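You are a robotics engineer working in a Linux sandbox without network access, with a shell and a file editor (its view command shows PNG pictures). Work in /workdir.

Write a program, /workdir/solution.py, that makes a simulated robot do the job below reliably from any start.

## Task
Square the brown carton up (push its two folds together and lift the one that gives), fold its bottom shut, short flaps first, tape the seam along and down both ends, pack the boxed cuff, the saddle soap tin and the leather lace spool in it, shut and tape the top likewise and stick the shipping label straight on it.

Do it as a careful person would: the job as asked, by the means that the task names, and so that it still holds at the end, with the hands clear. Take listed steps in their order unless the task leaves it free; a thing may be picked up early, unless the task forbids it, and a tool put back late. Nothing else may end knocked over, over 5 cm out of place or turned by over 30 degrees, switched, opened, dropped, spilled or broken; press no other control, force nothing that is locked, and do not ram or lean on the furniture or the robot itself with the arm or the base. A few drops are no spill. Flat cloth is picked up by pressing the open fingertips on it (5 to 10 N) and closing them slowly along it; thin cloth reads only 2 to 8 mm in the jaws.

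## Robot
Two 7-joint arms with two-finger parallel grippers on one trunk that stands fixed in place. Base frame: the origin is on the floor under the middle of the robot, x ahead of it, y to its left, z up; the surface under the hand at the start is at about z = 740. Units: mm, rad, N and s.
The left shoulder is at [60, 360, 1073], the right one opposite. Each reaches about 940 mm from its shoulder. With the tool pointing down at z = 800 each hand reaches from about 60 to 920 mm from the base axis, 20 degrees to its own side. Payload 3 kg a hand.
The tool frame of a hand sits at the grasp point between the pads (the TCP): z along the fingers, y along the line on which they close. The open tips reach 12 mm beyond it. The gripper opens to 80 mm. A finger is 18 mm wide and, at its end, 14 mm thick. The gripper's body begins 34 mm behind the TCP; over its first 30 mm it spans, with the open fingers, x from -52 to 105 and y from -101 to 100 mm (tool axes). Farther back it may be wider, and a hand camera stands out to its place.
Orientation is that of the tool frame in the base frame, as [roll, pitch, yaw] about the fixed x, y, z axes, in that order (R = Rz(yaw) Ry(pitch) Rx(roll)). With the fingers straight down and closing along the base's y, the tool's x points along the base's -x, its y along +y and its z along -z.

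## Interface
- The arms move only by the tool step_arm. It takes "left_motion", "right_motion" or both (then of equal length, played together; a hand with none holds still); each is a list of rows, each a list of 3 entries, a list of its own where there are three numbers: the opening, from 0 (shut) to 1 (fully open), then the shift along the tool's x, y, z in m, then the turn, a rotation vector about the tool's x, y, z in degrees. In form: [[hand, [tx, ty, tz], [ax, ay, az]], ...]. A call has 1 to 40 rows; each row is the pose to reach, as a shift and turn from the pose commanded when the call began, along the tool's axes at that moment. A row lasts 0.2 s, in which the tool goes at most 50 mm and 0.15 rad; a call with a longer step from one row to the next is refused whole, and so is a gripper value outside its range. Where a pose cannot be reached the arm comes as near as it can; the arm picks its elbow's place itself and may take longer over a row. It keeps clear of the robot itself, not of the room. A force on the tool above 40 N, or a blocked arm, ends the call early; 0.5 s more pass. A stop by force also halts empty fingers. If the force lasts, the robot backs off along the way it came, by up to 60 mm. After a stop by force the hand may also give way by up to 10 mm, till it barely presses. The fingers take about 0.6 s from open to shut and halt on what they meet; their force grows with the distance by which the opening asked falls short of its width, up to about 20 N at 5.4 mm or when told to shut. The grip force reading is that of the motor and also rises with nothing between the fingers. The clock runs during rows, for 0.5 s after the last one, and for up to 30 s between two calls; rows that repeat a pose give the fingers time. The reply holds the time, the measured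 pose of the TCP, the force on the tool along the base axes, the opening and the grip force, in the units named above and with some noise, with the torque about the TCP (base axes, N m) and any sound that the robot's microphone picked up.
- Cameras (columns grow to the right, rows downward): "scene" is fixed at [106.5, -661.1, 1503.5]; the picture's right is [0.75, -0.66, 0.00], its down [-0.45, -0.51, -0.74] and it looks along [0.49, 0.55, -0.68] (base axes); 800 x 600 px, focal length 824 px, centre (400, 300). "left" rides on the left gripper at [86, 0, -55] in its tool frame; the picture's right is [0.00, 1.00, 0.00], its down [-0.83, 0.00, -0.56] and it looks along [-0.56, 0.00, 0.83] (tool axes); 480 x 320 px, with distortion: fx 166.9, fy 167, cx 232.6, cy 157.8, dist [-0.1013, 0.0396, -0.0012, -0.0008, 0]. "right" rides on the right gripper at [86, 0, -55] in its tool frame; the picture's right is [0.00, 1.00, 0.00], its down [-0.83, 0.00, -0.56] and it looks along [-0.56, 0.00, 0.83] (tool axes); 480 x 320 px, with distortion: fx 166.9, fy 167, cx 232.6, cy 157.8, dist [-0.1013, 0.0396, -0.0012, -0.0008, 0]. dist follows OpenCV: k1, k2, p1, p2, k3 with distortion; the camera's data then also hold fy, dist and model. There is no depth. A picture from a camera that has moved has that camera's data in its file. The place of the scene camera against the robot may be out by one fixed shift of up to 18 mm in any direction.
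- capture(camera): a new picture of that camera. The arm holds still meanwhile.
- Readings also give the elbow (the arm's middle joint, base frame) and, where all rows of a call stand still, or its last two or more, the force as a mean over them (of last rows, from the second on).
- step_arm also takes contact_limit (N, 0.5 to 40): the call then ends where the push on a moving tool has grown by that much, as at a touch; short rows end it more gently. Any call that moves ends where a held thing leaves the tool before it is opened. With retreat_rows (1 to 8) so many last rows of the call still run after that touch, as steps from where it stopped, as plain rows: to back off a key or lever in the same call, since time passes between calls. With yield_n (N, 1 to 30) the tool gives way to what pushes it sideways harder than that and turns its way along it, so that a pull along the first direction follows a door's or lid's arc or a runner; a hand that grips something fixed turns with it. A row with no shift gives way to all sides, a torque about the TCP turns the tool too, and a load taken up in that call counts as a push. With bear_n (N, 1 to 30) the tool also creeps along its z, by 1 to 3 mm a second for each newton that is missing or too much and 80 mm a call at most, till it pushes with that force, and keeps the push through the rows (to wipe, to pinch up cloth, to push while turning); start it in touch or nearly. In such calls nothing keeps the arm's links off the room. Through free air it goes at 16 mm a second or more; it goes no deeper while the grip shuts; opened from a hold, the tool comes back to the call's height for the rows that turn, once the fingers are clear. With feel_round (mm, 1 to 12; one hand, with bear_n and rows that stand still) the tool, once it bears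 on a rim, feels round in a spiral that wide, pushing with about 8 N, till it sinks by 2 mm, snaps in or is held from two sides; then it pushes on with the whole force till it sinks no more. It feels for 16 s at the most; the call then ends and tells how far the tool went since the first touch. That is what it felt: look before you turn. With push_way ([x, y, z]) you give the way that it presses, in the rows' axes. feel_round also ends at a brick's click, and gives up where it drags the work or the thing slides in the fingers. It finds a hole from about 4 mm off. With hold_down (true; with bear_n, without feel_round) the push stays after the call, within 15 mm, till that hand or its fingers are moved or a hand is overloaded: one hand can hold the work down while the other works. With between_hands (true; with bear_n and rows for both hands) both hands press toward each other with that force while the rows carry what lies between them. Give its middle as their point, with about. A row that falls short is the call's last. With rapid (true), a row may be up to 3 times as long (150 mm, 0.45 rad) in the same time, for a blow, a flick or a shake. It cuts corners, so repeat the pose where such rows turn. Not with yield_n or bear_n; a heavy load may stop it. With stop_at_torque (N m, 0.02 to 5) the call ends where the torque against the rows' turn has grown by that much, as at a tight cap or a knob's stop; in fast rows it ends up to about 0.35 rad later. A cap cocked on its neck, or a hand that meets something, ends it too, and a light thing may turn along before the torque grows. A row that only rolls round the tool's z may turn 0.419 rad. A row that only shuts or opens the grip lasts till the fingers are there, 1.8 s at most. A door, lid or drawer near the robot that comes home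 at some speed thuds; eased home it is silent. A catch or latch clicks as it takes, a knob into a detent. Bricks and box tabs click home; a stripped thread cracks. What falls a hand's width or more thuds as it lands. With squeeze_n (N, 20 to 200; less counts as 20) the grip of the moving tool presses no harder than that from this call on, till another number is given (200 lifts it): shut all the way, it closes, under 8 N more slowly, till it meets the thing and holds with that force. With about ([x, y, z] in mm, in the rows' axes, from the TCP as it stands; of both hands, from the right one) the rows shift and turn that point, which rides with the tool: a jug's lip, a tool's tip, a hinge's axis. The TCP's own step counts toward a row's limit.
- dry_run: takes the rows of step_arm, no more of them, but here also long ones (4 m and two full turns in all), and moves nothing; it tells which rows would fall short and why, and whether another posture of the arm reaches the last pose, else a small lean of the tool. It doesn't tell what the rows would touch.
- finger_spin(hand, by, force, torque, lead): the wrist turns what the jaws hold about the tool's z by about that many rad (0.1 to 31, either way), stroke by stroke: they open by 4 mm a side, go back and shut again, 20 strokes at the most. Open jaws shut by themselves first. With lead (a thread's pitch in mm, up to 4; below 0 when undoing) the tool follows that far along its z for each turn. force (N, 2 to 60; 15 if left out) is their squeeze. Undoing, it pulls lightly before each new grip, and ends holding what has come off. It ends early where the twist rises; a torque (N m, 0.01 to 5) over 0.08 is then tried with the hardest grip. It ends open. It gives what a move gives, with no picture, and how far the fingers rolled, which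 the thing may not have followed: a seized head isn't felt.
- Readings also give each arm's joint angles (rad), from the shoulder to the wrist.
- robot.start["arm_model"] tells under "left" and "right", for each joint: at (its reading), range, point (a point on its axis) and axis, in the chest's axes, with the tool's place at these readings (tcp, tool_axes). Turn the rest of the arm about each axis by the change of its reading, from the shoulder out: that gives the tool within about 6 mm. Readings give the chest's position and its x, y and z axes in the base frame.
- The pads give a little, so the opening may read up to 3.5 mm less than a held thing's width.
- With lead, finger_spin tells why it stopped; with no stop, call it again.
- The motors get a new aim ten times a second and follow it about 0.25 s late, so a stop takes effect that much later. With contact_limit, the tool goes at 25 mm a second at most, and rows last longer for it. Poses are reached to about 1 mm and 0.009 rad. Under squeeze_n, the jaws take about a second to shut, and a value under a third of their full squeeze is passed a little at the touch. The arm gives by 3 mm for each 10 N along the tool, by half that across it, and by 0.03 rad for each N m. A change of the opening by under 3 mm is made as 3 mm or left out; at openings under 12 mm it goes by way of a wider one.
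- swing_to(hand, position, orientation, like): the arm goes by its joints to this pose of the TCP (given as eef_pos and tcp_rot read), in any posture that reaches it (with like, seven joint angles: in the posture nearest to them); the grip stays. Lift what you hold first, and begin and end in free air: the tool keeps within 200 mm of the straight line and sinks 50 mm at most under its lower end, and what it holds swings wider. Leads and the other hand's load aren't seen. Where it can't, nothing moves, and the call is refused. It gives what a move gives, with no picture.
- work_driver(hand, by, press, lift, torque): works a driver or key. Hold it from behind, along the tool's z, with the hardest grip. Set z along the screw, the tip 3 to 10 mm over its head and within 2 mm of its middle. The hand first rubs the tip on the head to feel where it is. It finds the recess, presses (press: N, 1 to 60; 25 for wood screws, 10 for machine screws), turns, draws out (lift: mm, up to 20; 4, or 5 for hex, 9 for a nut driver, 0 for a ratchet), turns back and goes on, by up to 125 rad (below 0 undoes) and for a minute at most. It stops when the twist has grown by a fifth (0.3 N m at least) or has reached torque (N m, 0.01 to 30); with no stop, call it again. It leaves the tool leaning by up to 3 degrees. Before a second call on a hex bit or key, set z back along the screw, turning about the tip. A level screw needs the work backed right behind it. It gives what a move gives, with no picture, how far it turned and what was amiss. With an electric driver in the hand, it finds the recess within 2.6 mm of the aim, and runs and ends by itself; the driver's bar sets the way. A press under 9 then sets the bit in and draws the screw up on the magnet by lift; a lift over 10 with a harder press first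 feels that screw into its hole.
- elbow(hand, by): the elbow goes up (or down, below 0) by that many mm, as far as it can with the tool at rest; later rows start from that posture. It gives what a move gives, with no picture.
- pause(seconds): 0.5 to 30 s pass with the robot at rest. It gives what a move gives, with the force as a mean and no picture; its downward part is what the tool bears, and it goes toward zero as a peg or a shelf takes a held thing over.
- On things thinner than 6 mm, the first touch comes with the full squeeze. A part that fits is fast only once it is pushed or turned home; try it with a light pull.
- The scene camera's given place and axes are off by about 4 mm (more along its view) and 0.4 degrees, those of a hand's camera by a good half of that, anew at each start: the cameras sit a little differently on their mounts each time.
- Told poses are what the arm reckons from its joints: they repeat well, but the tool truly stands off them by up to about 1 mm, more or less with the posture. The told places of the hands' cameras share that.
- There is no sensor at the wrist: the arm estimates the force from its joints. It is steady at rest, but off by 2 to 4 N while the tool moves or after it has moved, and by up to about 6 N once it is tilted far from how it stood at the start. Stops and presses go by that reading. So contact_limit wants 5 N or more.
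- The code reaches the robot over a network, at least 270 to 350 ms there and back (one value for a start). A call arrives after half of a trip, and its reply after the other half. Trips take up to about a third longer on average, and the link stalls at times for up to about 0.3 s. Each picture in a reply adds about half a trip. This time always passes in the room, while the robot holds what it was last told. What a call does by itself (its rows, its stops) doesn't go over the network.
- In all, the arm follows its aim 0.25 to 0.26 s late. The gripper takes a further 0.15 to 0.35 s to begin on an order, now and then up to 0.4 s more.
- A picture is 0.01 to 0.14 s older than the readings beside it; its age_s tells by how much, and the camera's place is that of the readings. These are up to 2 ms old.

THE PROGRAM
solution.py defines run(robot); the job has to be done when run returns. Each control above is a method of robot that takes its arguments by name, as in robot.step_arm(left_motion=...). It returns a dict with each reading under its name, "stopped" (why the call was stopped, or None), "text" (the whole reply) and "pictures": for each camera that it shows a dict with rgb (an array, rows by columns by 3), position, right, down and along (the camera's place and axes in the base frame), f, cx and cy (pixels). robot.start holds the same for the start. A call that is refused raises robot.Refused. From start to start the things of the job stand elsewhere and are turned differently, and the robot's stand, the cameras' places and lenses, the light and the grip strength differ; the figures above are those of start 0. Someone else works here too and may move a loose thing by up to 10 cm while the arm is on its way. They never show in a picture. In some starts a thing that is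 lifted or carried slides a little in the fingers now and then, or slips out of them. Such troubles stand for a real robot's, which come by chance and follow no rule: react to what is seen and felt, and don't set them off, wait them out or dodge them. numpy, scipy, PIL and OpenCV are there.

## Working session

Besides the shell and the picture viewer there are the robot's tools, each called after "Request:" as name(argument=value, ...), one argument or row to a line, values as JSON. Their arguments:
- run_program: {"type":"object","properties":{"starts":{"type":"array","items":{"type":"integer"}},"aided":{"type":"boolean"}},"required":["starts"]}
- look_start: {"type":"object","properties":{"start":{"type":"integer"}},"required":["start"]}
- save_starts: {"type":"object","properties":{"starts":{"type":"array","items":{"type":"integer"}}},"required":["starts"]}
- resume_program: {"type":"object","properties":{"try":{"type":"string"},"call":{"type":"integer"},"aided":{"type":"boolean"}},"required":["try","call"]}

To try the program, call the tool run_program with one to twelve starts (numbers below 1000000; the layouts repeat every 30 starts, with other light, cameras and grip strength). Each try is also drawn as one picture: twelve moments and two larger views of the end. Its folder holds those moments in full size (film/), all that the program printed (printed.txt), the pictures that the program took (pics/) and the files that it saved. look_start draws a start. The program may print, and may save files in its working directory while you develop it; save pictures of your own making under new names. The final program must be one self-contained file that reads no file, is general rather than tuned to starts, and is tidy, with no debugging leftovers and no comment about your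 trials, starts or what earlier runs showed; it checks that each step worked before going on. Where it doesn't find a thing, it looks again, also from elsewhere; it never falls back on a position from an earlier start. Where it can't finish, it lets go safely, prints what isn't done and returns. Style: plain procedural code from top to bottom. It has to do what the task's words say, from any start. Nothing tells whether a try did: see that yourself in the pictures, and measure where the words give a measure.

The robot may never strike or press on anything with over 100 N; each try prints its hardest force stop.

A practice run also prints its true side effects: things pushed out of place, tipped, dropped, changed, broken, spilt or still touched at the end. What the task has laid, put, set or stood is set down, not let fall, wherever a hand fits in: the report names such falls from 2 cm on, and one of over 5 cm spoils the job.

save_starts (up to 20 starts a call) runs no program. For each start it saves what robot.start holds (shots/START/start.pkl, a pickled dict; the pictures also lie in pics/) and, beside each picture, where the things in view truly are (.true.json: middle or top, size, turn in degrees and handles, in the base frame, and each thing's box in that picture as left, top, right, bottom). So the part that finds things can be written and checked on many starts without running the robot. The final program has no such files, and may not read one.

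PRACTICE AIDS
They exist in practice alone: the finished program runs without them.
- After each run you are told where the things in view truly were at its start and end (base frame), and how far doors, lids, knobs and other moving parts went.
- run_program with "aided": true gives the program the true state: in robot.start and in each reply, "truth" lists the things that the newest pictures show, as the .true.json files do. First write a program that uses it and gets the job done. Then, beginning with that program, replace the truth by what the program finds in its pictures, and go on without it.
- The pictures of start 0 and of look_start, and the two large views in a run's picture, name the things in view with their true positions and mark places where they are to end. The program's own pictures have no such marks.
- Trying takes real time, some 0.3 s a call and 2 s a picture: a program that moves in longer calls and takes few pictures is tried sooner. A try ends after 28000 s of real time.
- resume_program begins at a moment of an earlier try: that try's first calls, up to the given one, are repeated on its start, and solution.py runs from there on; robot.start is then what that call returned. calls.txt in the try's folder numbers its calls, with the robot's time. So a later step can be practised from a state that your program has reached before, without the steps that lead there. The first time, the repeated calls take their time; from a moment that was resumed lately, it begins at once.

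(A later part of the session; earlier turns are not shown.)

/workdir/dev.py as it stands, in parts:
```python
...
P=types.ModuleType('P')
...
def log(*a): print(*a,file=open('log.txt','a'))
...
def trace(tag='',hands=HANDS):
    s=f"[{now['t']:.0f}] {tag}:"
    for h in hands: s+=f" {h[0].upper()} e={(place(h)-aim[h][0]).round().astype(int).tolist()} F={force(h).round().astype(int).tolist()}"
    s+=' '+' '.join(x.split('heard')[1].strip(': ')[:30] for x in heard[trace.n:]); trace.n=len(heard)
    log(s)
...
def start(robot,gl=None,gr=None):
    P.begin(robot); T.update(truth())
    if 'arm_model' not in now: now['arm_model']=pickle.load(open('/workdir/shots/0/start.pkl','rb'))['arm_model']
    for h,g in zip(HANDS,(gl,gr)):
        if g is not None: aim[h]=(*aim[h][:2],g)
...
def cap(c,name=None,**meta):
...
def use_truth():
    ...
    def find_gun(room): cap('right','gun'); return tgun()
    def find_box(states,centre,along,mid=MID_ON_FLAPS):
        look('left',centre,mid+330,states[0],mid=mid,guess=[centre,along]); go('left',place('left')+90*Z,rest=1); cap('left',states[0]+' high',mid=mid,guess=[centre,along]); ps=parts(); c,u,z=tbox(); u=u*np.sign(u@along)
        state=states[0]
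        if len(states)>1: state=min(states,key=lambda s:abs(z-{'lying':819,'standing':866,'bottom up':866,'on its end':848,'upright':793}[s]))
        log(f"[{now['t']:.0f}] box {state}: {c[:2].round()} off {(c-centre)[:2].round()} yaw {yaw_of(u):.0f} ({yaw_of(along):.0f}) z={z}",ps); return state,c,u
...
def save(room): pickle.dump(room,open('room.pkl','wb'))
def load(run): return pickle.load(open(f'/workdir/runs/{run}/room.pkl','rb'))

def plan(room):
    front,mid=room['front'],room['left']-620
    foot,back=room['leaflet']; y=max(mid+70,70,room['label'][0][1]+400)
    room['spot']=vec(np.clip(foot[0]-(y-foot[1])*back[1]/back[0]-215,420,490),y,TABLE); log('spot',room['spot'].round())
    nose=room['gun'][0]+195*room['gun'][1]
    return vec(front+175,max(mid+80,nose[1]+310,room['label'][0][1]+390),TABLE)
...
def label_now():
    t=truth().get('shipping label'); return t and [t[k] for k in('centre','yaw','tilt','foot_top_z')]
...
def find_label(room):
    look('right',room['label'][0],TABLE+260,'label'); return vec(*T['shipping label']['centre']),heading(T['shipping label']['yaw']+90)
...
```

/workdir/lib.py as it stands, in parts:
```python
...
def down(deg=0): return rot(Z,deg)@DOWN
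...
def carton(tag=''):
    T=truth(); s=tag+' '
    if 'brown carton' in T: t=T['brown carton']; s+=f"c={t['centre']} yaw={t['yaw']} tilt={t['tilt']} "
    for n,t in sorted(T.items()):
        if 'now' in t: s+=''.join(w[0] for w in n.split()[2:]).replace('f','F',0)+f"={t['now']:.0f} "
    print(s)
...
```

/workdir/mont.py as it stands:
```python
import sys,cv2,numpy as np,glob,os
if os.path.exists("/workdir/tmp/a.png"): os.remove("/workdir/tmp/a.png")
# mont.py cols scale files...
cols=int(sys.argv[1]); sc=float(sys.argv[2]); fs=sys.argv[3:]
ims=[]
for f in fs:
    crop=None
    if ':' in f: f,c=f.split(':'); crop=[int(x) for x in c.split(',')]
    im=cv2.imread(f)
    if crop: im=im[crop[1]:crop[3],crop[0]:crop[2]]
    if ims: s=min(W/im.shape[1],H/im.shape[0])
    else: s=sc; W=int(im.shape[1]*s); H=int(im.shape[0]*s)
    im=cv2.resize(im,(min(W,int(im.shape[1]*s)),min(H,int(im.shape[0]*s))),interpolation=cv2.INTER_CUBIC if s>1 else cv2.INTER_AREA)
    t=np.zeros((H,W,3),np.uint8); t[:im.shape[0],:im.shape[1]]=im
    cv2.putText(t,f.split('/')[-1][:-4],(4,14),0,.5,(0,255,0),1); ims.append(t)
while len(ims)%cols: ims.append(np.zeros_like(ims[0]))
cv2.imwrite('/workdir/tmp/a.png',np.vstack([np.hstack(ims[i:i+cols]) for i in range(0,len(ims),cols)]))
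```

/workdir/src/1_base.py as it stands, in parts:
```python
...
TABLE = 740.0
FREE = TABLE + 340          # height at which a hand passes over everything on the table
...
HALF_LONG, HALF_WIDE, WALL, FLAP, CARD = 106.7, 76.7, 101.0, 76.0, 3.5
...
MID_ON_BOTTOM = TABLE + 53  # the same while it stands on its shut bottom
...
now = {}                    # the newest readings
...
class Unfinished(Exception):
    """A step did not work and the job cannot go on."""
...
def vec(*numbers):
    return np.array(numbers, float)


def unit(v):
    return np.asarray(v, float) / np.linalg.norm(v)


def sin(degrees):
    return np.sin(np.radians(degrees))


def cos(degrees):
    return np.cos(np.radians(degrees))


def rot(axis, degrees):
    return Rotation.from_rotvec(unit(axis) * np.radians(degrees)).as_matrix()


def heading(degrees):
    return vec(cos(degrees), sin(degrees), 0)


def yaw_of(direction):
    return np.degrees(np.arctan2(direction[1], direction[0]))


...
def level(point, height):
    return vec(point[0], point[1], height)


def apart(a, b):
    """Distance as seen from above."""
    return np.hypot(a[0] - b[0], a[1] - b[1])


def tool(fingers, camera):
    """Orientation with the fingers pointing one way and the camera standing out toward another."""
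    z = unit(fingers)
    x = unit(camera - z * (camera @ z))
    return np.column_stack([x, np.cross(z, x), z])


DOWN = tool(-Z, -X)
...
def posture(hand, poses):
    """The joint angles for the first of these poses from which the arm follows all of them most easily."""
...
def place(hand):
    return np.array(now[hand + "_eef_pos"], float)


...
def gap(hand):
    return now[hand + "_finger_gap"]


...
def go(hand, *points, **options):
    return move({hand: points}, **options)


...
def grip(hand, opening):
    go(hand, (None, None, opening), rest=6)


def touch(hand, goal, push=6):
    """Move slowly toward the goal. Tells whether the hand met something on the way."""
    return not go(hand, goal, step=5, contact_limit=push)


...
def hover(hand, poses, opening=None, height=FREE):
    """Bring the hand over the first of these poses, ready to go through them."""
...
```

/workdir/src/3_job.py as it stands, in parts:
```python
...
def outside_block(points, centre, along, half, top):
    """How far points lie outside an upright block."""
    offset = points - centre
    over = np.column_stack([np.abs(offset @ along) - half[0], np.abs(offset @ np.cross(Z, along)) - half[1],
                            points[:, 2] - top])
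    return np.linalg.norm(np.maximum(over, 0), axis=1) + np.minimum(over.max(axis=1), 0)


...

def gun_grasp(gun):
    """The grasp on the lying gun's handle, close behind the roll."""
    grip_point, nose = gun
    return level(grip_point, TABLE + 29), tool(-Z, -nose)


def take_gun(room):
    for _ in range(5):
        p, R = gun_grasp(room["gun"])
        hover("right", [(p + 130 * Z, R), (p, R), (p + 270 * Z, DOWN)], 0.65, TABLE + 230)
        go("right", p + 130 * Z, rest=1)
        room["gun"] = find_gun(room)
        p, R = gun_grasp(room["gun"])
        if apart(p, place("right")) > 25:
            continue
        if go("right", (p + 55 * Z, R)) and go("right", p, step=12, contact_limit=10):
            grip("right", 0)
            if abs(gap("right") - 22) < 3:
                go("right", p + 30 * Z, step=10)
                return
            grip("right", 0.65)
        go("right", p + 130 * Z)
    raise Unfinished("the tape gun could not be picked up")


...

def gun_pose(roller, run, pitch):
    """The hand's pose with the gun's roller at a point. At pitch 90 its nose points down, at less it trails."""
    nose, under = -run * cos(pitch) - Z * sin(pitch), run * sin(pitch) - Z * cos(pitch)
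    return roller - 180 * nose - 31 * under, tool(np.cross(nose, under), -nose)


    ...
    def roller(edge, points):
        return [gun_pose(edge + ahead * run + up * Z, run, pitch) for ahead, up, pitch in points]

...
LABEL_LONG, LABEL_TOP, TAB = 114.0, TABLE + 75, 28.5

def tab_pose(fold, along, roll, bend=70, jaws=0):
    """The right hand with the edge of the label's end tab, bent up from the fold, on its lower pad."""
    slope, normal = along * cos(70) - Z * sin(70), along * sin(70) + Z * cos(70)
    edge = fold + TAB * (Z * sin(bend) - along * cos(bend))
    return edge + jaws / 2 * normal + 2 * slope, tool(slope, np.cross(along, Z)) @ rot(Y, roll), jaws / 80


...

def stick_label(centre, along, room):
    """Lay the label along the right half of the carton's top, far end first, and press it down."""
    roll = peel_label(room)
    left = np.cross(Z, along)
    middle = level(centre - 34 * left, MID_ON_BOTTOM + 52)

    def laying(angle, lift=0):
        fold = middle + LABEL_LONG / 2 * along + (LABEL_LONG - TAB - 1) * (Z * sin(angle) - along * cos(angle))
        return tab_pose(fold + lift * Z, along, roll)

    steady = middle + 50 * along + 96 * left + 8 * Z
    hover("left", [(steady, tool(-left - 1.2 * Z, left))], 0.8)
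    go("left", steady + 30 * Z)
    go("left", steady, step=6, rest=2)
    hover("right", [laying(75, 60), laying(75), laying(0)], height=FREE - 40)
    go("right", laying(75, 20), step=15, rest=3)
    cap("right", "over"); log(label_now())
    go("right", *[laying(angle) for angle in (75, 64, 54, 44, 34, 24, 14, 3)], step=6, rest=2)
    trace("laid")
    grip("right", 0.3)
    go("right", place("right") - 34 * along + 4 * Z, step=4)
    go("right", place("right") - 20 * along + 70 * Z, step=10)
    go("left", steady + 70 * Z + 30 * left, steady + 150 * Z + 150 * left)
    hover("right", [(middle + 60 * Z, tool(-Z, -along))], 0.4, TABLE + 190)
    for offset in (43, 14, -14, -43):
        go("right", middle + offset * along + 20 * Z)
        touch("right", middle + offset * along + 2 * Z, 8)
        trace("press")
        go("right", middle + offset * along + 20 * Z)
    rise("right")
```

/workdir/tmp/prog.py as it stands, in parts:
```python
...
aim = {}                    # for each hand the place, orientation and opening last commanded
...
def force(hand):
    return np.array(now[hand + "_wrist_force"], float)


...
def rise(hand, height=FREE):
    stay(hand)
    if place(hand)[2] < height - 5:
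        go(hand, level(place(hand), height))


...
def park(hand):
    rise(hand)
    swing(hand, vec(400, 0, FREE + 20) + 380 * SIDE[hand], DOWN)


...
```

View /workdir/tmp/a.png

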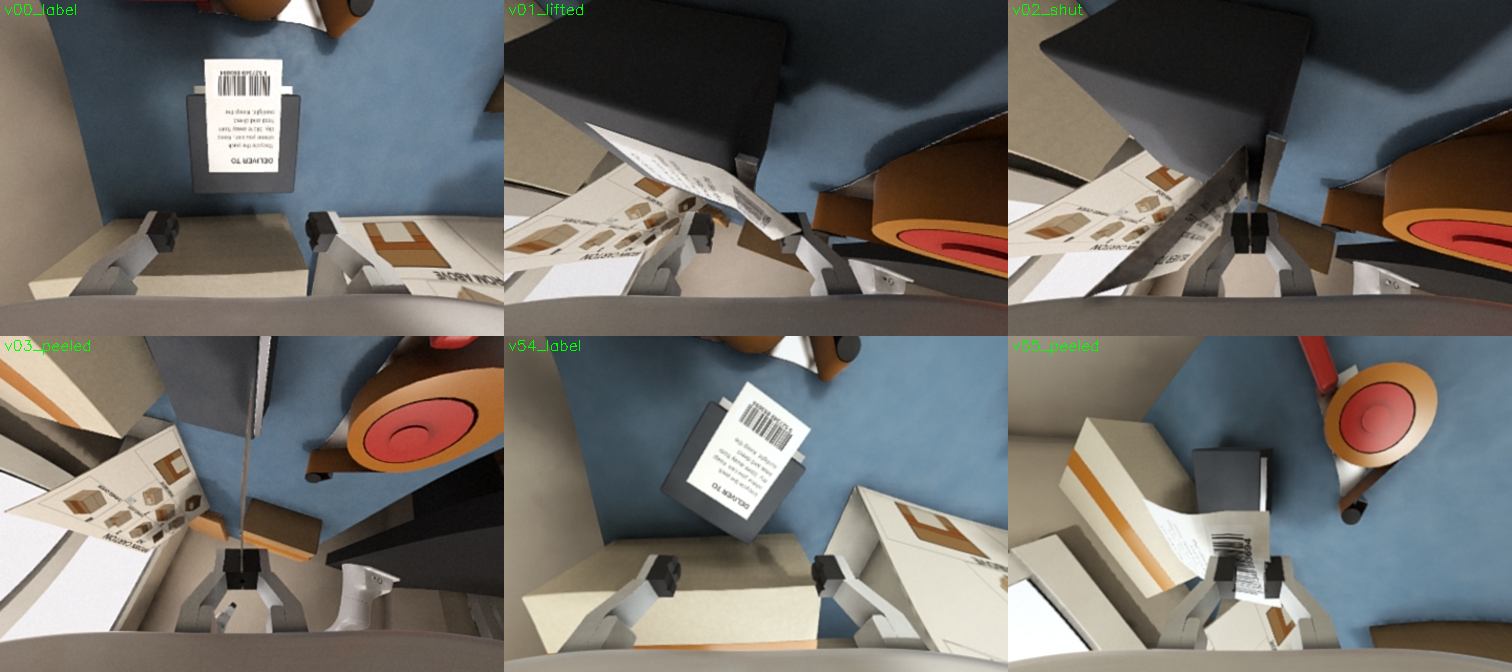

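```bash
cd /workdir; python3 - <<'E'
s=open('src/3_job.py').read()
a=s.index('def tab_pose'); b=s.index('def stick_label')
s=s[:a]+'''def tab_pose(fold, along, roll, bend=68, jaws=0):
    """The right hand with the edge of the label's end tab, bent up from the fold, 7 mm up its lower pad."""
    slope, normal = along * cos(68) - Z * sin(68), along * sin(68) + Z * cos(68)
    edge = fold + TAB * (Z * sin(bend) - along * cos(bend))
    tip = 12 * cos(roll) + 9 * abs(sin(roll))
    return edge + jaws / 2 * normal - (tip - 7) * slope, tool(slope, np.cross(along, Z)) @ rot(Y, roll), jaws / 80


def peel_label(room):
    """Lift the overhanging end of the label with one finger, pinch it and peel the label off the feeder."""
    middle, along = room["label"] = find_label(room)
    fold = level(middle - (LABEL_LONG / 2 - TAB) * along, LABEL_TOP)

    def strain(roll):
        p, R, _ = tab_pose(fold, along, roll)
        cost, q = posture("right", [(p, R), (p - 30 * along + 130 * Z, R)])
        return cost + max(0, 0.4 - abs(q[5])) + abs(roll) / 300

    roll = min((-30, -15, 0, 15, 30), key=strain)
    lifting = [tab_pose(fold + lift * Z, along, roll, bend, jaws) for bend, lift, jaws in
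               ((0, 0, 48), (20, 0, 48), (40, 2, 36), (55, 4, 20), (68, 4, 0))]
    p, R, opening = lifting[0]
    hover("right", [(p - 12 * along, R), lifting[-1]], opening, TABLE + 230)
    go("right", p - 12 * along + 40 * Z, p - 12 * along, step=20)
    go("right", p + along, *lifting[1:], step=3, rest=6)
    trace(f"label pinched roll {roll} gap {gap('right')} q={vec(*now['right_joint angles']).round(2)}")
    cap("right", "pinched")
    p = lifting[-1][0]
    go("right", p + 8 * Z, p - 8 * along + 28 * Z, p - 25 * along + 70 * Z, p - 30 * along + 130 * Z, step=5)
    cap("right", "peeled")
    return roll


'''+s[b:]
a=s.index('def gun_grasp'); b=s.index('def gun_pose')
s=s[:a]+'''RIGHT_BASE = vec(60, -360, 0)


def gun_grasp(gun):
    """The grasp on the lying gun's handle, close behind the roll."""
    grip_point, nose = gun
    return level(grip_point, TABLE + 29), tool(-Z, -nose)


def on_the_roll(gun, height=0):
    """The right hand with both open fingertips on top of the lying gun's roll."""
    grip_point, nose = gun
    under = np.cross(nose, Z)
    R = tool(-Z * cos(27) - under * sin(27), -under)
    return level(grip_point + 75 * nose - 28 * under, TABLE + 54 + height) - R @ vec(-9, 0, 12), R


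def slide_gun(room, goal):
    """Press on the roll and slide the lying gun to the goal."""
    for _ in range(5):
        hover("right", [on_the_roll(room["gun"], 130), on_the_roll(room["gun"]), on_the_roll(goal)], 0.8, TABLE + 190)
        go("right", on_the_roll(room["gun"], 130), rest=1)
        gun = room["gun"] = find_gun(room)
        if apart(gun[0], goal[0]) < 8 and gun[1] @ goal[1] > cos(5):
            return
        go("right", on_the_roll(gun, 12))
        go("right", on_the_roll(gun, -3.5), step=3, rest=1)
        go("right", on_the_roll(goal, -3.5), step=12, turn=0.05, rest=1)
        go("right", on_the_roll(goal, 130))
        room["gun"] = goal
    raise Unfinished("the tape gun could not be slid along the table")


def handy_place(room, box):
    """The nearest place for the gun where the hand can take it upright, clear of the feeder and the carton."""
    (home, home_nose), (label, along) = room["gun home"], room["label"]
    outline = vec(-114, 11), vec(-114, -11), vec(-50, 11), vec(10, 22), vec(75, 25), vec(130, 30), vec(193, 43)
    fingers = [vec(u, w) for u in (-31, 31) for w in (52, 80, 104)] + [vec(-108, 15)]

    def spread(points, grip_point, nose):
        return level(grip_point, TABLE) + np.array(points) @ [nose, np.cross(nose, Z)]

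    def cost(gun):
        way = np.vstack([spread(outline, home + (gun[0] - home) * share, unit(home_nose + (gun[1] - home_nose) * share))
                         for share in (0.25, 0.5, 0.75, 1)])
        margins = (outside_block(spread(fingers, *gun), label + 14 * along, along, (72, 59), LABEL_TOP).min() - 14,
                   outside_block(way, label + 26 * along, along, (64, 59), LABEL_TOP).min() - 12,
                   outside_block(way, *box, (HALF_LONG, HALF_WIDE), FREE).min() - 30,
                   apart(gun[0], RIGHT_BASE) - 370)
        return apart(gun[0], home) + abs(yaw_of(gun[1]) - yaw_of(home_nose)) - 30 * np.minimum(margins, 0).sum()

    return min(((home + vec(x, y, 0), rot(Z, turn) @ home_nose)
                for x in range(-40, 101, 10) for y in range(0, 221, 10) for turn in (0, -12, 12)), key=cost)


def take_gun(room, box):
    handy = handy_place(room, box)
    log("handy", handy[0].round(), yaw_of(handy[1]), "from", room["gun home"][0].round())
    for _ in range(5):
        slide_gun(room, handy)
        p, R = gun_grasp(room["gun"])
        hover("right", [(p + 130 * Z, R), (p, R), (p + 270 * Z, DOWN)], 0.65, TABLE + 190)
        go("right", p + 130 * Z, rest=1)
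        room["gun"] = find_gun(room)
        p, R = gun_grasp(room["gun"])
        if apart(p, handy[0]) > 12:
            continue
        if go("right", (p + 55 * Z, R)) and go("right", p, step=12, contact_limit=10):
            grip("right", 0)
            if abs(gap("right") - 22) < 3:
                go("right", p + 30 * Z, step=10)
                return
            grip("right", 0.65)
        go("right", p + 130 * Z)
    raise Unfinished("the tape gun could not be picked up")


def put_gun_back(room):
    p, R = gun_grasp(room["gun"])
    go("right", (p + 300 * Z, DOWN), (p + 200 * Z, R), p + 12 * Z, step=25, turn=0.1)
    touch("right", p - 3 * Z, 5)
    grip("right", 0.65)
    go("right", p + 150 * Z)
    slide_gun(room, room["gun home"])


'''+s[b:]
s=s.replace('''    take_gun(room)
    ready = roller(far, [(-20, 50, 100)])[0]
    go("right", place("right") + 120 * Z, (place("right") + vec(0, 100, 270), DOWN), (ready[0] - 170 * Y, ready[1]),''','''    take_gun(room, (centre, along))
    ready = roller(far, [(-20, 50, 100)])[0]
    go("right", place("right") + 120 * Z, (place("right") + 270 * Z, DOWN), (ready[0] - 170 * Y, ready[1]),''')
open('src/3_job.py','w').write(s)
s=open('src/1_base.py').read()
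s=s.replace("goal, step=5, contact_limit=push)","goal, step=2.5, contact_limit=push)")
open('src/1_base.py','w').write(s)
s=open('dev.py').read()
s=s.replace("room['label'][0][1]+400)","room['label'][0][1]+420); room['gun home']=room['gun']")
s=s.replace("def load(run): return pickle.load(open(f'/workdir/runs/{run}/room.pkl','rb'))","def load(run):\n    room=pickle.load(open(f'/workdir/runs/{run}/room.pkl','rb')); room.setdefault('gun home',room['gun']); return room")
open('dev.py','w').write(s)
E
cat > solution.py <<'E'
import sys; sys.path.insert(0,'/workdir')
import dev; from dev import *
def run(robot):
    start(robot,1,.65); use_truth(); room=load('065_start5'); save(room); room['flat']=None
    c,u=vec(492,124,740),heading(1)
    stick_label(c,u,room)
    _,c,u=P.find_box(('shut',),c,u,MID_ON_BOTTOM); print(label_now()); print(open('log.txt').read())
E
```

```text
(no output)
```

Request:
resume_program(
  try="065_start5",
  call=467,
  aided=true,
)

```text
start 5: the program ran to its end; ended at 1163 s after 48 calls; force stops 0; side effects: none; picture: runs/068_start5/film.png
truly, at the start (base frame, mm): brown carton middle [450.0, 69.0, 742.0], turned 23.0 degrees; boxed cuff middle [395.0, 384.0, 758.0], turned -131.0 degrees; brown carton inside top [467.0, 28.0, 818.0], turned 23.0 degrees; saddle soap tin middle [579.0, 485.0, 753.0], turned -127.0 degrees; leather lace spool middle [552.0, 375.0, 758.0], turned -158.0 degrees; shipping label middle [643.0, -320.0, 815.0], turned -124.0 degrees; brown carton back top flap middle [552.0, 210.0, 751.0], turned to 0.0 degrees (shut 90.0, open 0.0); brown carton left bottom flap middle [456.0, -21.0, 748.0], turned to 0.0 degrees (shut 90.0, open 0.0); brown carton front bottom flap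 middle [485.0, -13.0, 742.0], turned to 0.0 degrees (shut 90.0, open 0.0); brown carton left wall middle [422.0, 57.0, 748.0], turned to 2.0 degrees (shut 90.0, open 0.0); brown carton front top flap middle [415.0, 150.0, 742.0], turned to 0.0 degrees (shut 90.0, open 0.0); brown carton back bottom flap middle [623.0, 47.0, 751.0], turned to 0.0 degrees (shut 90.0, open 0.0); brown carton back wall middle [587.0, 128.0, 751.0], turned to 178.0 degrees (shut 90.0, open 0.0); brown carton left top flap middle [388.0, 135.0, 748.0], turned to 0.0 degrees (shut 90.0, open 0.0); red tape gun middle [466.0, -352.0, 769.0], turned 83.0 degrees; label feeder middle [664.0, -334.0, 777.0], turned -124.0 degrees
truly, at the end (base frame, mm): brown carton middle [497.0, 48.0, 792.0], turned -179.0 degrees; shipping label middle [483.0, 62.0, 843.0], turned 173.0 degrees; brown carton left top flap middle [561.0, 124.0, 839.0], turned to 90.1 degrees (shut 90.0, open 0.0); brown carton front top flap middle [496.0, 86.0, 843.0], turned to 90.2 degrees (shut 90.0, open 0.0); brown carton back top flap middle [489.0, 163.0, 843.0], turned to 90.3 degrees (shut 90.0, open 0.0); brown carton right top flap middle [424.0, 125.0, 838.0], turned to 92.1 degrees (shut 90.0, open 0.0); red tape gun middle [467.0, -350.0, 769.0], turned 83.0 degrees; brown carton back wall middle [489.0, 201.0, 792.0], turned to 92.5 degrees (shut 90.0, open 0.0); brown carton right wall middle [386.0, 123.0, 792.0], turned to 87.5 degrees (shut 90.0, open 0.0); label feeder middle [664.0, -334.0, 777.0], turned -124.0 degrees; carton leaflet middle [835.0, 19.0, 873.0], turned -106.0 degrees
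truly, parts that move: brown carton back top flap turns from 90 (shut) to 0 (open) degrees: 0 at the start, -66.4 to 90.3 on the way, 90.3 at the end; brown carton left bottom flap turns from 90 (shut) to 0 (open) degrees: 0 at the start, 0 to 153.7 on the way, 90.3 at the end; brown carton front bottom flap turns from 90 (shut) to 0 (open) degrees: 0 at the start, 0 to 90.4 on the way, 90 at the end; brown carton left wall turns from 90 (shut) to 0 (open) degrees: 2 at the start, 2 to 135 on the way, 87.5 at the end; brown carton front top flap turns from 90 (shut) to 0 (open) degrees: 0 at the start, -67 to 90.3 on the way, 90.2 at the end; brown carton back bottom flap turns from 90 (shut) to 0 (open) degrees: 0 at the start, -0.3 to 90.4 on the way, 90 at the end; brown carton back wall turns from 90 (shut) to 0 (open) degrees: 178 at the start, 45 to 178 on the way, 92.5 at the end; brown carton left top flap turns from 90 (shut) to 0 (open) degrees: 0 at the start, -0.7 to 148.3 on the way, 90.1 at the end
[[483.0, 62.0, 843.0], 173.0, 0, [841.0, 845.0]]
[1084] label pinched roll 15 gap 0.0 q=[ 0.22  0.37 -0.03  2.21 -0.78  0.65 -0.08]: L e=[0, 0, 0] F=[2, 0, 0] R e=[0, 0, 0] F=[2, 1, -2] 
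[[532.0, 88.0, 927.0], -91.0, 73, [869.0, 985.0]]
[1117] laid: L e=[0, 0, 6] F=[-6, 0, 13] R e=[-1, 1, 0] F=[1, 1, -2] 
[1134] press: L e=[0, 0, 0] F=[-3, -1, -2] R e=[0, 0, 0] F=[2, 1, -2] 
[1138] press: L e=[0, 0, 0] F=[-3, -1, -2] R e=[0, 0, 0] F=[1, 1, 1] 
[1142] press: L e=[0, 0, 0] F=[-3, 0, -1] R e=[0, 0, 0] F=[2, 1, 1] 
[1146] press: L e=[0, 0, 0] F=[-4, 0, -1] R e=[0, 0, 0] F=[2, -1, 1] 
[1162] box shut: [493. 124.] off [1. 0.] yaw 1 (1) z=792.0 btf=90 bw=92 fbf=90 ftf=90 lbf=90 ltf=90 lw=88 rtf=92 rw=88
```

```bash
cd /workdir; ls runs/068_start5/ runs/068_start5/film; python3 mont.py 3 1.05 runs/068_start5/v0[1-4]*.png runs/068_start5/film/*1[01]*.png
```

```text
runs/068_start5/:
calls.txt
film
film.png
log.txt
pics
printed.txt
prog.py
room.pkl
solution.py
v00_label.json
v00_label.png
v01_pinched.json
v01_pinched.png
v02_peeled.json
v02_peeled.png
v03_over.json
v03_over.png
v04_shut.json
v04_shut.png
v05_shut_high.json
v05_shut_high.png

runs/068_start5/film:
00_0s.png
01_38s.png
02_87s.png
03_128s.png
04_182s.png
05_254s.png
06_397s.png
07_556s.png
08_687s.png
09_806s.png
10_1031s.png
11_1163s.png
```

View /workdir/tmp/a.png

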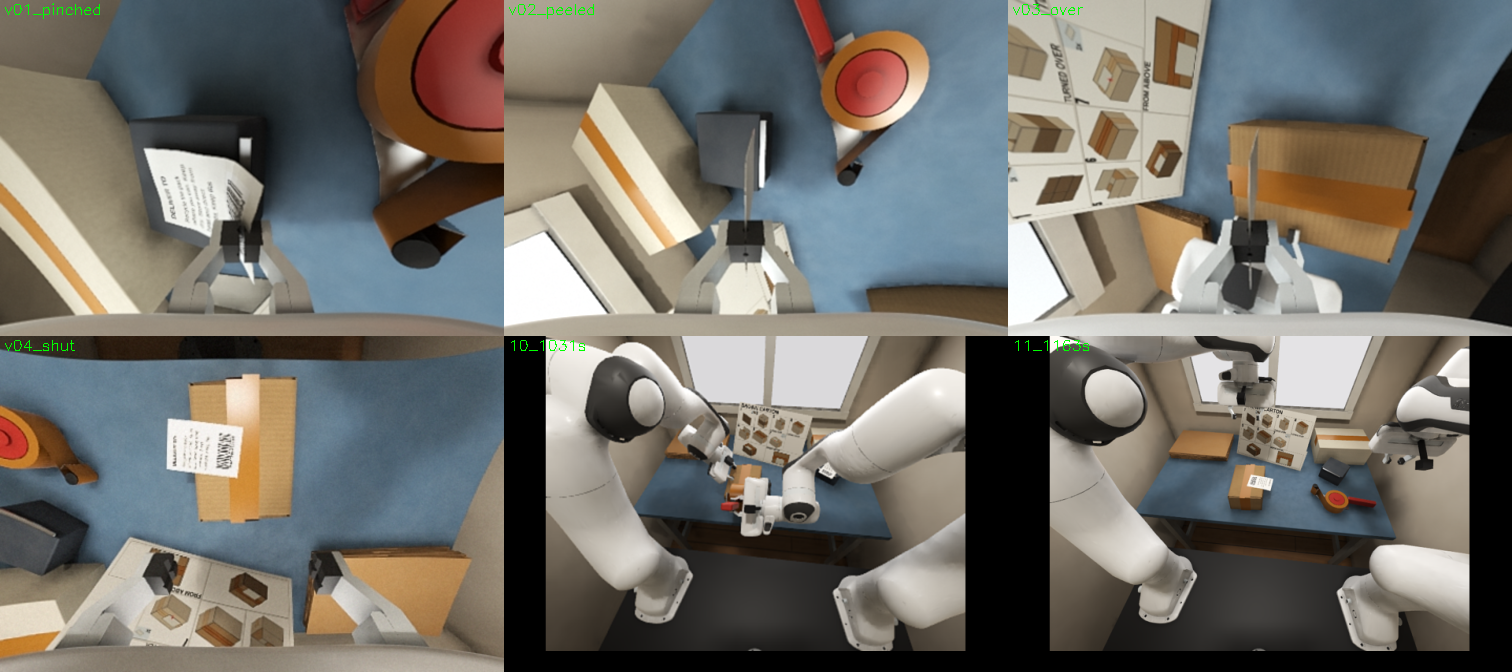

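```bash
cd /workdir; sed -n '476,492p' runs/068_start5/calls.txt | tr '\n' ';'; cat > solution.py <<'E'
import sys; sys.path.insert(0,'/workdir')
import dev; from dev import *
def run(robot):
    start(robot,.8,0); use_truth(); room=load('065_start5'); save(room); room['flat']=None
    aim['left']=(aim['left'][0]-6*Z,*aim['left'][1:])
    centre,along=vec(492,124,740),heading(1); roll=15
    left = np.cross(Z, along)
    middle = level(centre - 34 * left, MID_ON_BOTTOM + 52)
    def laying(angle, lift=0):
        fold = middle + 57 * along + (114 - TAB - 1) * (Z * sin(angle) - along * cos(angle))
        return tab_pose(fold + lift * Z, along, roll)
    def see(tag): cap('right',tag); print(tag,label_now(),force('right'))
    for a in (75,54,34,14,3):
        go('right',laying(a),step=6,rest=2); see(f'a{a}')
    grip("right", 0.3); see('open')
    go("right", place("right") - 17 * along + 2 * Z, step=4); see('out1')
    go("right", place("right") - 17 * along + 2 * Z, step=4); see('out2')
    go("right", place("right") - 20 * along + 70 * Z, step=10); see('up')
E
```

```text
476 1084.3 s step_arm;477 1084.6 s capture;478 1091.5 s step_arm;479 1091.9 s capture;480 1096.1 s swing_to;481 1097.9 s step_arm;482 1099.7 s step_arm;483 1102.0 s step_arm;484 1103.9 s step_arm;485 1106.8 s swing_to;486 1110.0 s step_arm;487 1110.3 s capture;488 1116.7 s step_arm;489 1119.2 s step_arm;490 1121.9 s step_arm;491 1124.3 s step_arm;492 1126.3 s step_arm;
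```

Request:
resume_program(
  try="068_start5",
  call=487,
  aided=true,
)

```text
start 5: the program ran to its end; ended at 1134 s after 18 calls; force stops 0; side effects: order carton back top is still touched; picture: runs/069_start5/film.png
truly, at the start (base frame, mm): brown carton middle [450.0, 69.0, 742.0], turned 23.0 degrees; boxed cuff middle [395.0, 384.0, 758.0], turned -131.0 degrees; brown carton inside top [467.0, 28.0, 818.0], turned 23.0 degrees; saddle soap tin middle [579.0, 485.0, 753.0], turned -127.0 degrees; leather lace spool middle [552.0, 375.0, 758.0], turned -158.0 degrees; shipping label middle [643.0, -320.0, 815.0], turned -124.0 degrees; brown carton back top flap middle [552.0, 210.0, 751.0], turned to 0.0 degrees (shut 90.0, open 0.0); brown carton left bottom flap middle [456.0, -21.0, 748.0], turned to 0.0 degrees (shut 90.0, open 0.0); brown carton front bottom flap middle [485.0, -13.0, 742.0], turned to 0.0 degrees (shut 90.0, open 0.0); brown carton left wall middle [422.0, 57.0, 748.0], turned to 2.0 degrees (shut 90.0, open 0.0); brown carton front top flap middle [415.0, 150.0, 742.0], turned to 0.0 degrees (shut 90.0, open 0.0); brown carton back bottom flap middle [623.0, 47.0, 751.0], turned to 0.0 degrees (shut 90.0, open 0.0); brown carton back wall middle [587.0, 128.0, 751.0], turned to 178.0 degrees (shut 90.0, open 0.0); brown carton left top flap middle [388.0, 135.0, 748.0], turned to 0.0 degrees (shut 90.0, open 0.0); red tape gun middle [466.0, -352.0, 769.0], turned 83.0 degrees; label feeder middle [664.0, -334.0, 777.0], turned -124.0 degrees
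truly, at the end (base frame, mm): brown carton middle [497.0, 47.0, 792.0], turned -180.0 degrees; shipping label middle [483.0, 89.0, 845.0], turned -92.0 degrees; brown carton back top flap middle [489.0, 162.0, 843.0], turned to 90.3 degrees (shut 90.0, open 0.0); brown carton left top flap middle [562.0, 123.0, 839.0], turned to 90.4 degrees (shut 90.0, open 0.0); brown carton back wall middle [489.0, 200.0, 792.0], turned to 92.5 degrees (shut 90.0, open 0.0); brown carton front top flap middle [496.0, 85.0, 843.0], turned to 90.2 degrees (shut 90.0, open 0.0); brown carton right top flap middle [424.0, 125.0, 838.0], turned to 92.1 degrees (shut 90.0, open 0.0); brown carton right wall middle [386.0, 123.0, 792.0], turned to 87.5 degrees (shut 90.0, open 0.0); carton leaflet middle [835.0, 19.0, 873.0], turned -106.0 degrees; card bundle middle [840.0, 475.0, 761.0], turned -90.0 degrees
truly, parts that move: brown carton back top flap turns from 90 (shut) to 0 (open) degrees: 0 at the start, 0 to 90.3 on the way, 90.3 at the end; brown carton left bottom flap turns from 90 (shut) to 0 (open) degrees: 0 at the start, 0 to 0 on the way, 0 at the end; brown carton front bottom flap turns from 90 (shut) to 0 (open) degrees: 0 at the start, 0 to 0 on the way, 0 at the end; brown carton left wall turns from 90 (shut) to 0 (open) degrees: 2 at the start, 2 to 87.5 on the way, 87.5 at the end; brown carton front top flap turns from 90 (shut) to 0 (open) degrees: 0 at the start, 0 to 90.3 on the way, 90.2 at the end; brown carton back bottom flap turns from 90 (shut) to 0 (open) degrees: 0 at the start, 0 to 0 on the way, 0 at the end; brown carton back wall turns from 90 (shut) to 0 (open) degrees: 178 at the start, 92.5 to 178 on the way, 92.5 at the end; brown carton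 left top flap turns from 90 (shut) to 0 (open) degrees: 0 at the start, 0 to 90.4 on the way, 90.4 at the end
a75 [[531.0, 87.0, 907.0], -91.0, 73, [849.0, 964.0]] [ 2.   0.8 -0.4]
a54 [[513.0, 87.0, 898.0], -91.0, 68, [844.0, 951.0]] [-0.1  2.3 -0.5]
a34 [[503.0, 87.0, 887.0], -91.0, 47, [844.0, 930.0]] [ 0.2  1.8 -0.5]
a14 [[497.0, 89.0, 874.0], -91.0, 27, [844.0, 903.0]] [ 0.9  2.5 -1.4]
a3 [[496.0, 90.0, 865.0], -91.0, 6, [844.0, 886.0]] [-0.1  0.8 -0.6]
open [[491.0, 89.0, 860.0], -92.0, 0, [844.0, 876.0]] [ 1.7  0.1 -2.2]
out1 [[483.0, 89.0, 845.0], -92.0, 0, [844.0, 845.0]] [0.3 0.8 0.4]
out2 [[483.0, 89.0, 845.0], -92.0, 0, [844.0, 845.0]] [ 0.8  0.3 -2.7]
up [[483.0, 89.0, 845.0], -92.0, 0, [844.0, 845.0]] [-0.2  2.9 -3.5]
```

```bash
cd /workdir; python3 mont.py 3 1.5 $(for f in runs/069_start5/v0*.png; do echo $f:100,60,440,270; done)
```

```text
(no output)
```

View /workdir/tmp/a.png

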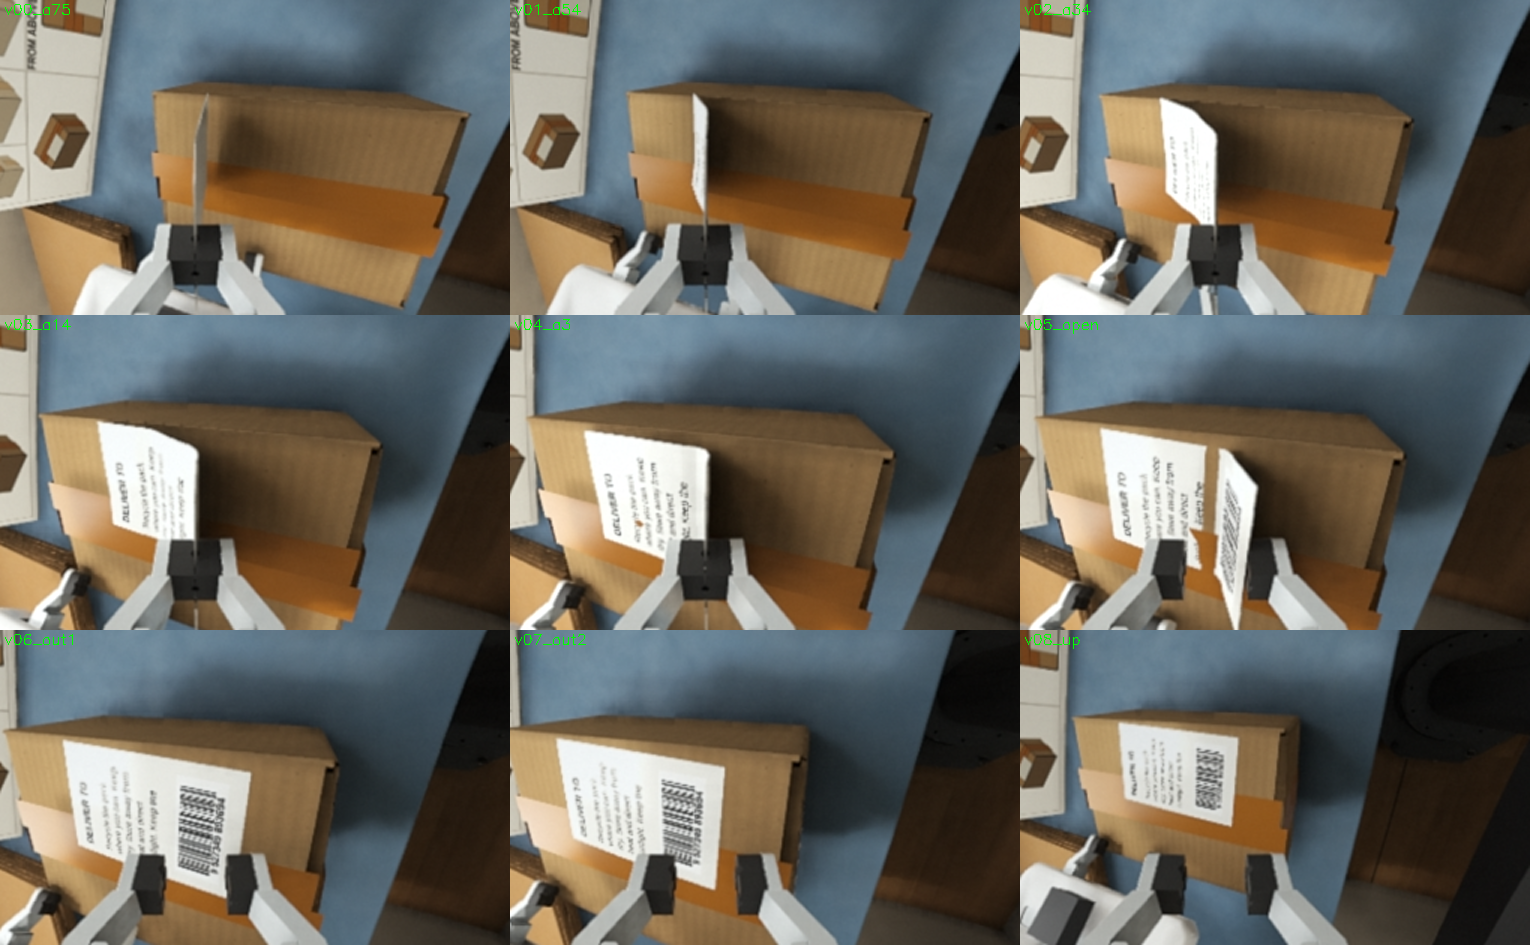

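```bash
cd /workdir; python3 - <<'E'
s=open('src/3_job.py').read()
a=s.index('def tab_pose'); b=s.index('def peel_label')
s=s[:a]+'''def tab_pose(fold, along, roll, bend=68, jaws=0, pitch=68):
    """The right hand with the edge of the label's end tab, bent up from the fold, 7 mm up its rear pad."""
    slope, normal = along * cos(pitch) - Z * sin(pitch), along * sin(pitch) + Z * cos(pitch)
    edge = fold + TAB * (Z * sin(bend) - along * cos(bend))
    tip = 12 * cos(roll) + 9 * abs(sin(roll))
    return edge + jaws / 2 * normal - (tip - 7) * slope, tool(slope, np.cross(along, Z)) @ rot(Y, roll), jaws / 80


'''+s[b:]
a=s.index('def stick_label')
s=s[:a]+'''def stick_label(centre, along, room):
    """Lay the label along the right half of the carton's top, far end first, and press it down."""
    roll = peel_label(room)
    middle = level(centre - 34 * np.cross(Z, along), MID_ON_BOTTOM + 52)
    fold = middle - (LABEL_LONG / 2 - TAB) * along

    def laying(angle, lift=0):
        swung = (LABEL_LONG - TAB) * (Z * sin(angle) + along * (1 - cos(angle)))
        return tab_pose(fold + swung + lift * Z, along, roll)

    hover("right", [laying(72, 60), laying(72), laying(0)], height=FREE - 40)
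    go("right", laying(72, 20), step=15, rest=3)
    cap("right", "over"); log(label_now())
    go("right", *[laying(angle, -2) for angle in range(72, -1, -9)], step=5, rest=4)
    trace("laid"); cap("right", "laid"); log(label_now())
    # The front finger comes down on the label and holds it while the rear one pulls off the glue.
    p, R, _ = tab_pose(fold, along, roll, 21, 56, 96)
    go("right", tab_pose(fold, along, roll, 62, 12, 72), tab_pose(fold, along, roll, 50, 30, 80),
       tab_pose(fold, along, roll, 35, 50, 88), (p, R, 0.7), step=2.5, turn=0.04, rest=3)
    trace("held"); cap("right", "held"); log(label_now())
    go("right", (p - 12 * along + 1.2 * Z, R, 1), step=4, rest=4)
    trace("free"); cap("right", "free"); log(label_now())
    go("right", place("right") + 110 * Z, step=15)
    cap("right", "up"); log(label_now())
    hover("right", [(middle + 60 * Z, tool(-Z, -along))], 0.4, TABLE + 190)
    for offset in (43, 14, -14, -43):
        go("right", middle + offset * along + 20 * Z)
        go("right", middle + offset * along + 8 * Z, step=4, rest=3)
        trace("press")
        go("right", middle + offset * along + 20 * Z)
    rise("right")
'''
open('src/3_job.py','w').write(s)
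E
cat > solution.py <<'E'
import sys; sys.path.insert(0,'/workdir')
import dev; from dev import *
def run(robot):
    start(robot,1,.65); use_truth(); room=load('065_start5'); save(room); room['flat']=None
    c,u=vec(492,124,740),heading(1); park('left')
    stick_label(c,u,room)
    _,c,u=P.find_box(('shut',),c,u,MID_ON_BOTTOM); print(label_now()); print(open('log.txt').read())
E
```

```text
(no output)
```

Request:
resume_program(
  try="065_start5",
  call=467,
  aided=true,
)

```text
start 5: the program ran to its end; ended at 1152 s after 46 calls; force stops 0; side effects: none; picture: runs/070_start5/film.png
truly, at the start (base frame, mm): brown carton middle [450.0, 69.0, 742.0], turned 23.0 degrees; boxed cuff middle [395.0, 384.0, 758.0], turned -131.0 degrees; brown carton inside top [467.0, 28.0, 818.0], turned 23.0 degrees; saddle soap tin middle [579.0, 485.0, 753.0], turned -127.0 degrees; leather lace spool middle [552.0, 375.0, 758.0], turned -158.0 degrees; shipping label middle [643.0, -320.0, 815.0], turned -124.0 degrees; brown carton back top flap middle [552.0, 210.0, 751.0], turned to 0.0 degrees (shut 90.0, open 0.0); brown carton left bottom flap middle [456.0, -21.0, 748.0], turned to 0.0 degrees (shut 90.0, open 0.0); brown carton front bottom flap middle [485.0, -13.0, 742.0], turned to 0.0 degrees (shut 90.0, open 0.0); brown carton left wall middle [422.0, 57.0, 748.0], turned to 2.0 degrees (shut 90.0, open 0.0); brown carton front top flap middle [415.0, 150.0, 742.0], turned to 0.0 degrees (shut 90.0, open 0.0); brown carton back bottom flap middle [623.0, 47.0, 751.0], turned to 0.0 degrees (shut 90.0, open 0.0); brown carton back wall middle [587.0, 128.0, 751.0], turned to 178.0 degrees (shut 90.0, open 0.0); brown carton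 left top flap middle [388.0, 135.0, 748.0], turned to 0.0 degrees (shut 90.0, open 0.0); red tape gun middle [466.0, -352.0, 769.0], turned 83.0 degrees; label feeder middle [664.0, -334.0, 777.0], turned -124.0 degrees
truly, at the end (base frame, mm): brown carton middle [516.0, 52.0, 792.0], turned -179.0 degrees; shipping label middle [509.0, 84.0, 845.0], turned -89.0 degrees; brown carton left top flap middle [580.0, 129.0, 839.0], turned to 90.0 degrees (shut 90.0, open 0.0); brown carton front top flap middle [516.0, 91.0, 843.0], turned to 90.3 degrees (shut 90.0, open 0.0); brown carton back top flap middle [508.0, 168.0, 843.0], turned to 90.2 degrees (shut 90.0, open 0.0); brown carton right top flap middle [443.0, 129.0, 838.0], turned to 91.6 degrees (shut 90.0, open 0.0); red tape gun middle [467.0, -350.0, 769.0], turned 83.0 degrees; brown carton back wall middle [507.0, 206.0, 792.0], turned to 92.5 degrees (shut 90.0, open 0.0); brown carton right wall middle [405.0, 127.0, 792.0], turned to 87.5 degrees (shut 90.0, open 0.0); label feeder middle [664.0, -334.0, 777.0], turned -124.0 degrees; carton leaflet middle [835.0, 19.0, 873.0], turned -106.0 degrees
truly, parts that move: brown carton back top flap turns from 90 (shut) to 0 (open) degrees: 0 at the start, 0 to 90.3 on the way, 90.2 at the end; brown carton left bottom flap turns from 90 (shut) to 0 (open) degrees: 0 at the start, 0 to 0 on the way, 0 at the end; brown carton front bottom flap turns from 90 (shut) to 0 (open) degrees: 0 at the start, 0 to 90 on the way, 90 at the end; brown carton left wall turns from 90 (shut) to 0 (open) degrees: 2 at the start, 2 to 87.5 on the way, 87.5 at the end; brown carton front top flap turns from 90 (shut) to 0 (open) degrees: 0 at the start, 0 to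 90.3 on the way, 90.3 at the end; brown carton back bottom flap turns from 90 (shut) to 0 (open) degrees: 0 at the start, 0 to 0 on the way, 0 at the end; brown carton back wall turns from 90 (shut) to 0 (open) degrees: 178 at the start, 92.5 to 178 on the way, 92.5 at the end; brown carton left top flap turns from 90 (shut) to 0 (open) degrees: 0 at the start, 0 to 90.4 on the way, 90 at the end
[[509.0, 84.0, 845.0], -89.0, 0, [844.0, 845.0]]
[1087] label pinched roll 15 gap 4.8 q=[ 0.22  0.37 -0.03  2.21 -0.8   0.63 -0.06]: L e=[1, 0, 0] F=[0, 0, 0] R e=[0, -1, 0] F=[1, 0, -3] 
[[530.0, 70.0, 920.0], -95.0, 73, [859.0, 982.0]]
[1108] laid: L e=[0, 0, 0] F=[0, 0, 1] R e=[-1, 2, 7] F=[-4, 0, 14] 
[[502.0, 82.0, 863.0], -92.0, 8, [844.0, 881.0]]
[1113] held: L e=[0, 0, 0] F=[0, 0, 1] R e=[1, 0, 3] F=[0, 0, 6] 
[[507.0, 84.0, 845.0], -90.0, 0, [844.0, 845.0]]
[1116] free: L e=[0, 0, 0] F=[0, 0, 0] R e=[3, 0, 3] F=[4, 3, 6] 
[[509.0, 84.0, 845.0], -89.0, 0, [844.0, 845.0]]
[[509.0, 84.0, 845.0], -89.0, 0, [844.0, 845.0]]
[1128] press: L e=[0, 0, 0] F=[1, 0, 0] R e=[1, 0, 4] F=[0, -1, 6] 
[1132] press: L e=[0, 0, 0] F=[1, 0, 0] R e=[1, 0, 4] F=[-2, -2, 6] 
[1136] press: L e=[0, 0, 0] F=[2, 0, 0] R e=[0, 0, 4] F=[-2, 0, 9] 
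[1140] press: L e=[0, 0, 0] F=[1, 0, 1] R e=[1, 0, 4] F=[1, -1, 7] 
[1151] box shut: [512. 129.] off [20.  5.] yaw 1 (1) z=792.0 btf=90 bw=92 ftf=90 ltf=90 lw=88 rtf=92 rw=88
```

```bash
cd /workdir; python3 mont.py 3 1.5 $(for f in runs/070_start5/v0[1-7]*.png; do echo $f:100,60,440,270; done) runs/070_start5/v08*.png
```

```text
(no output)
```

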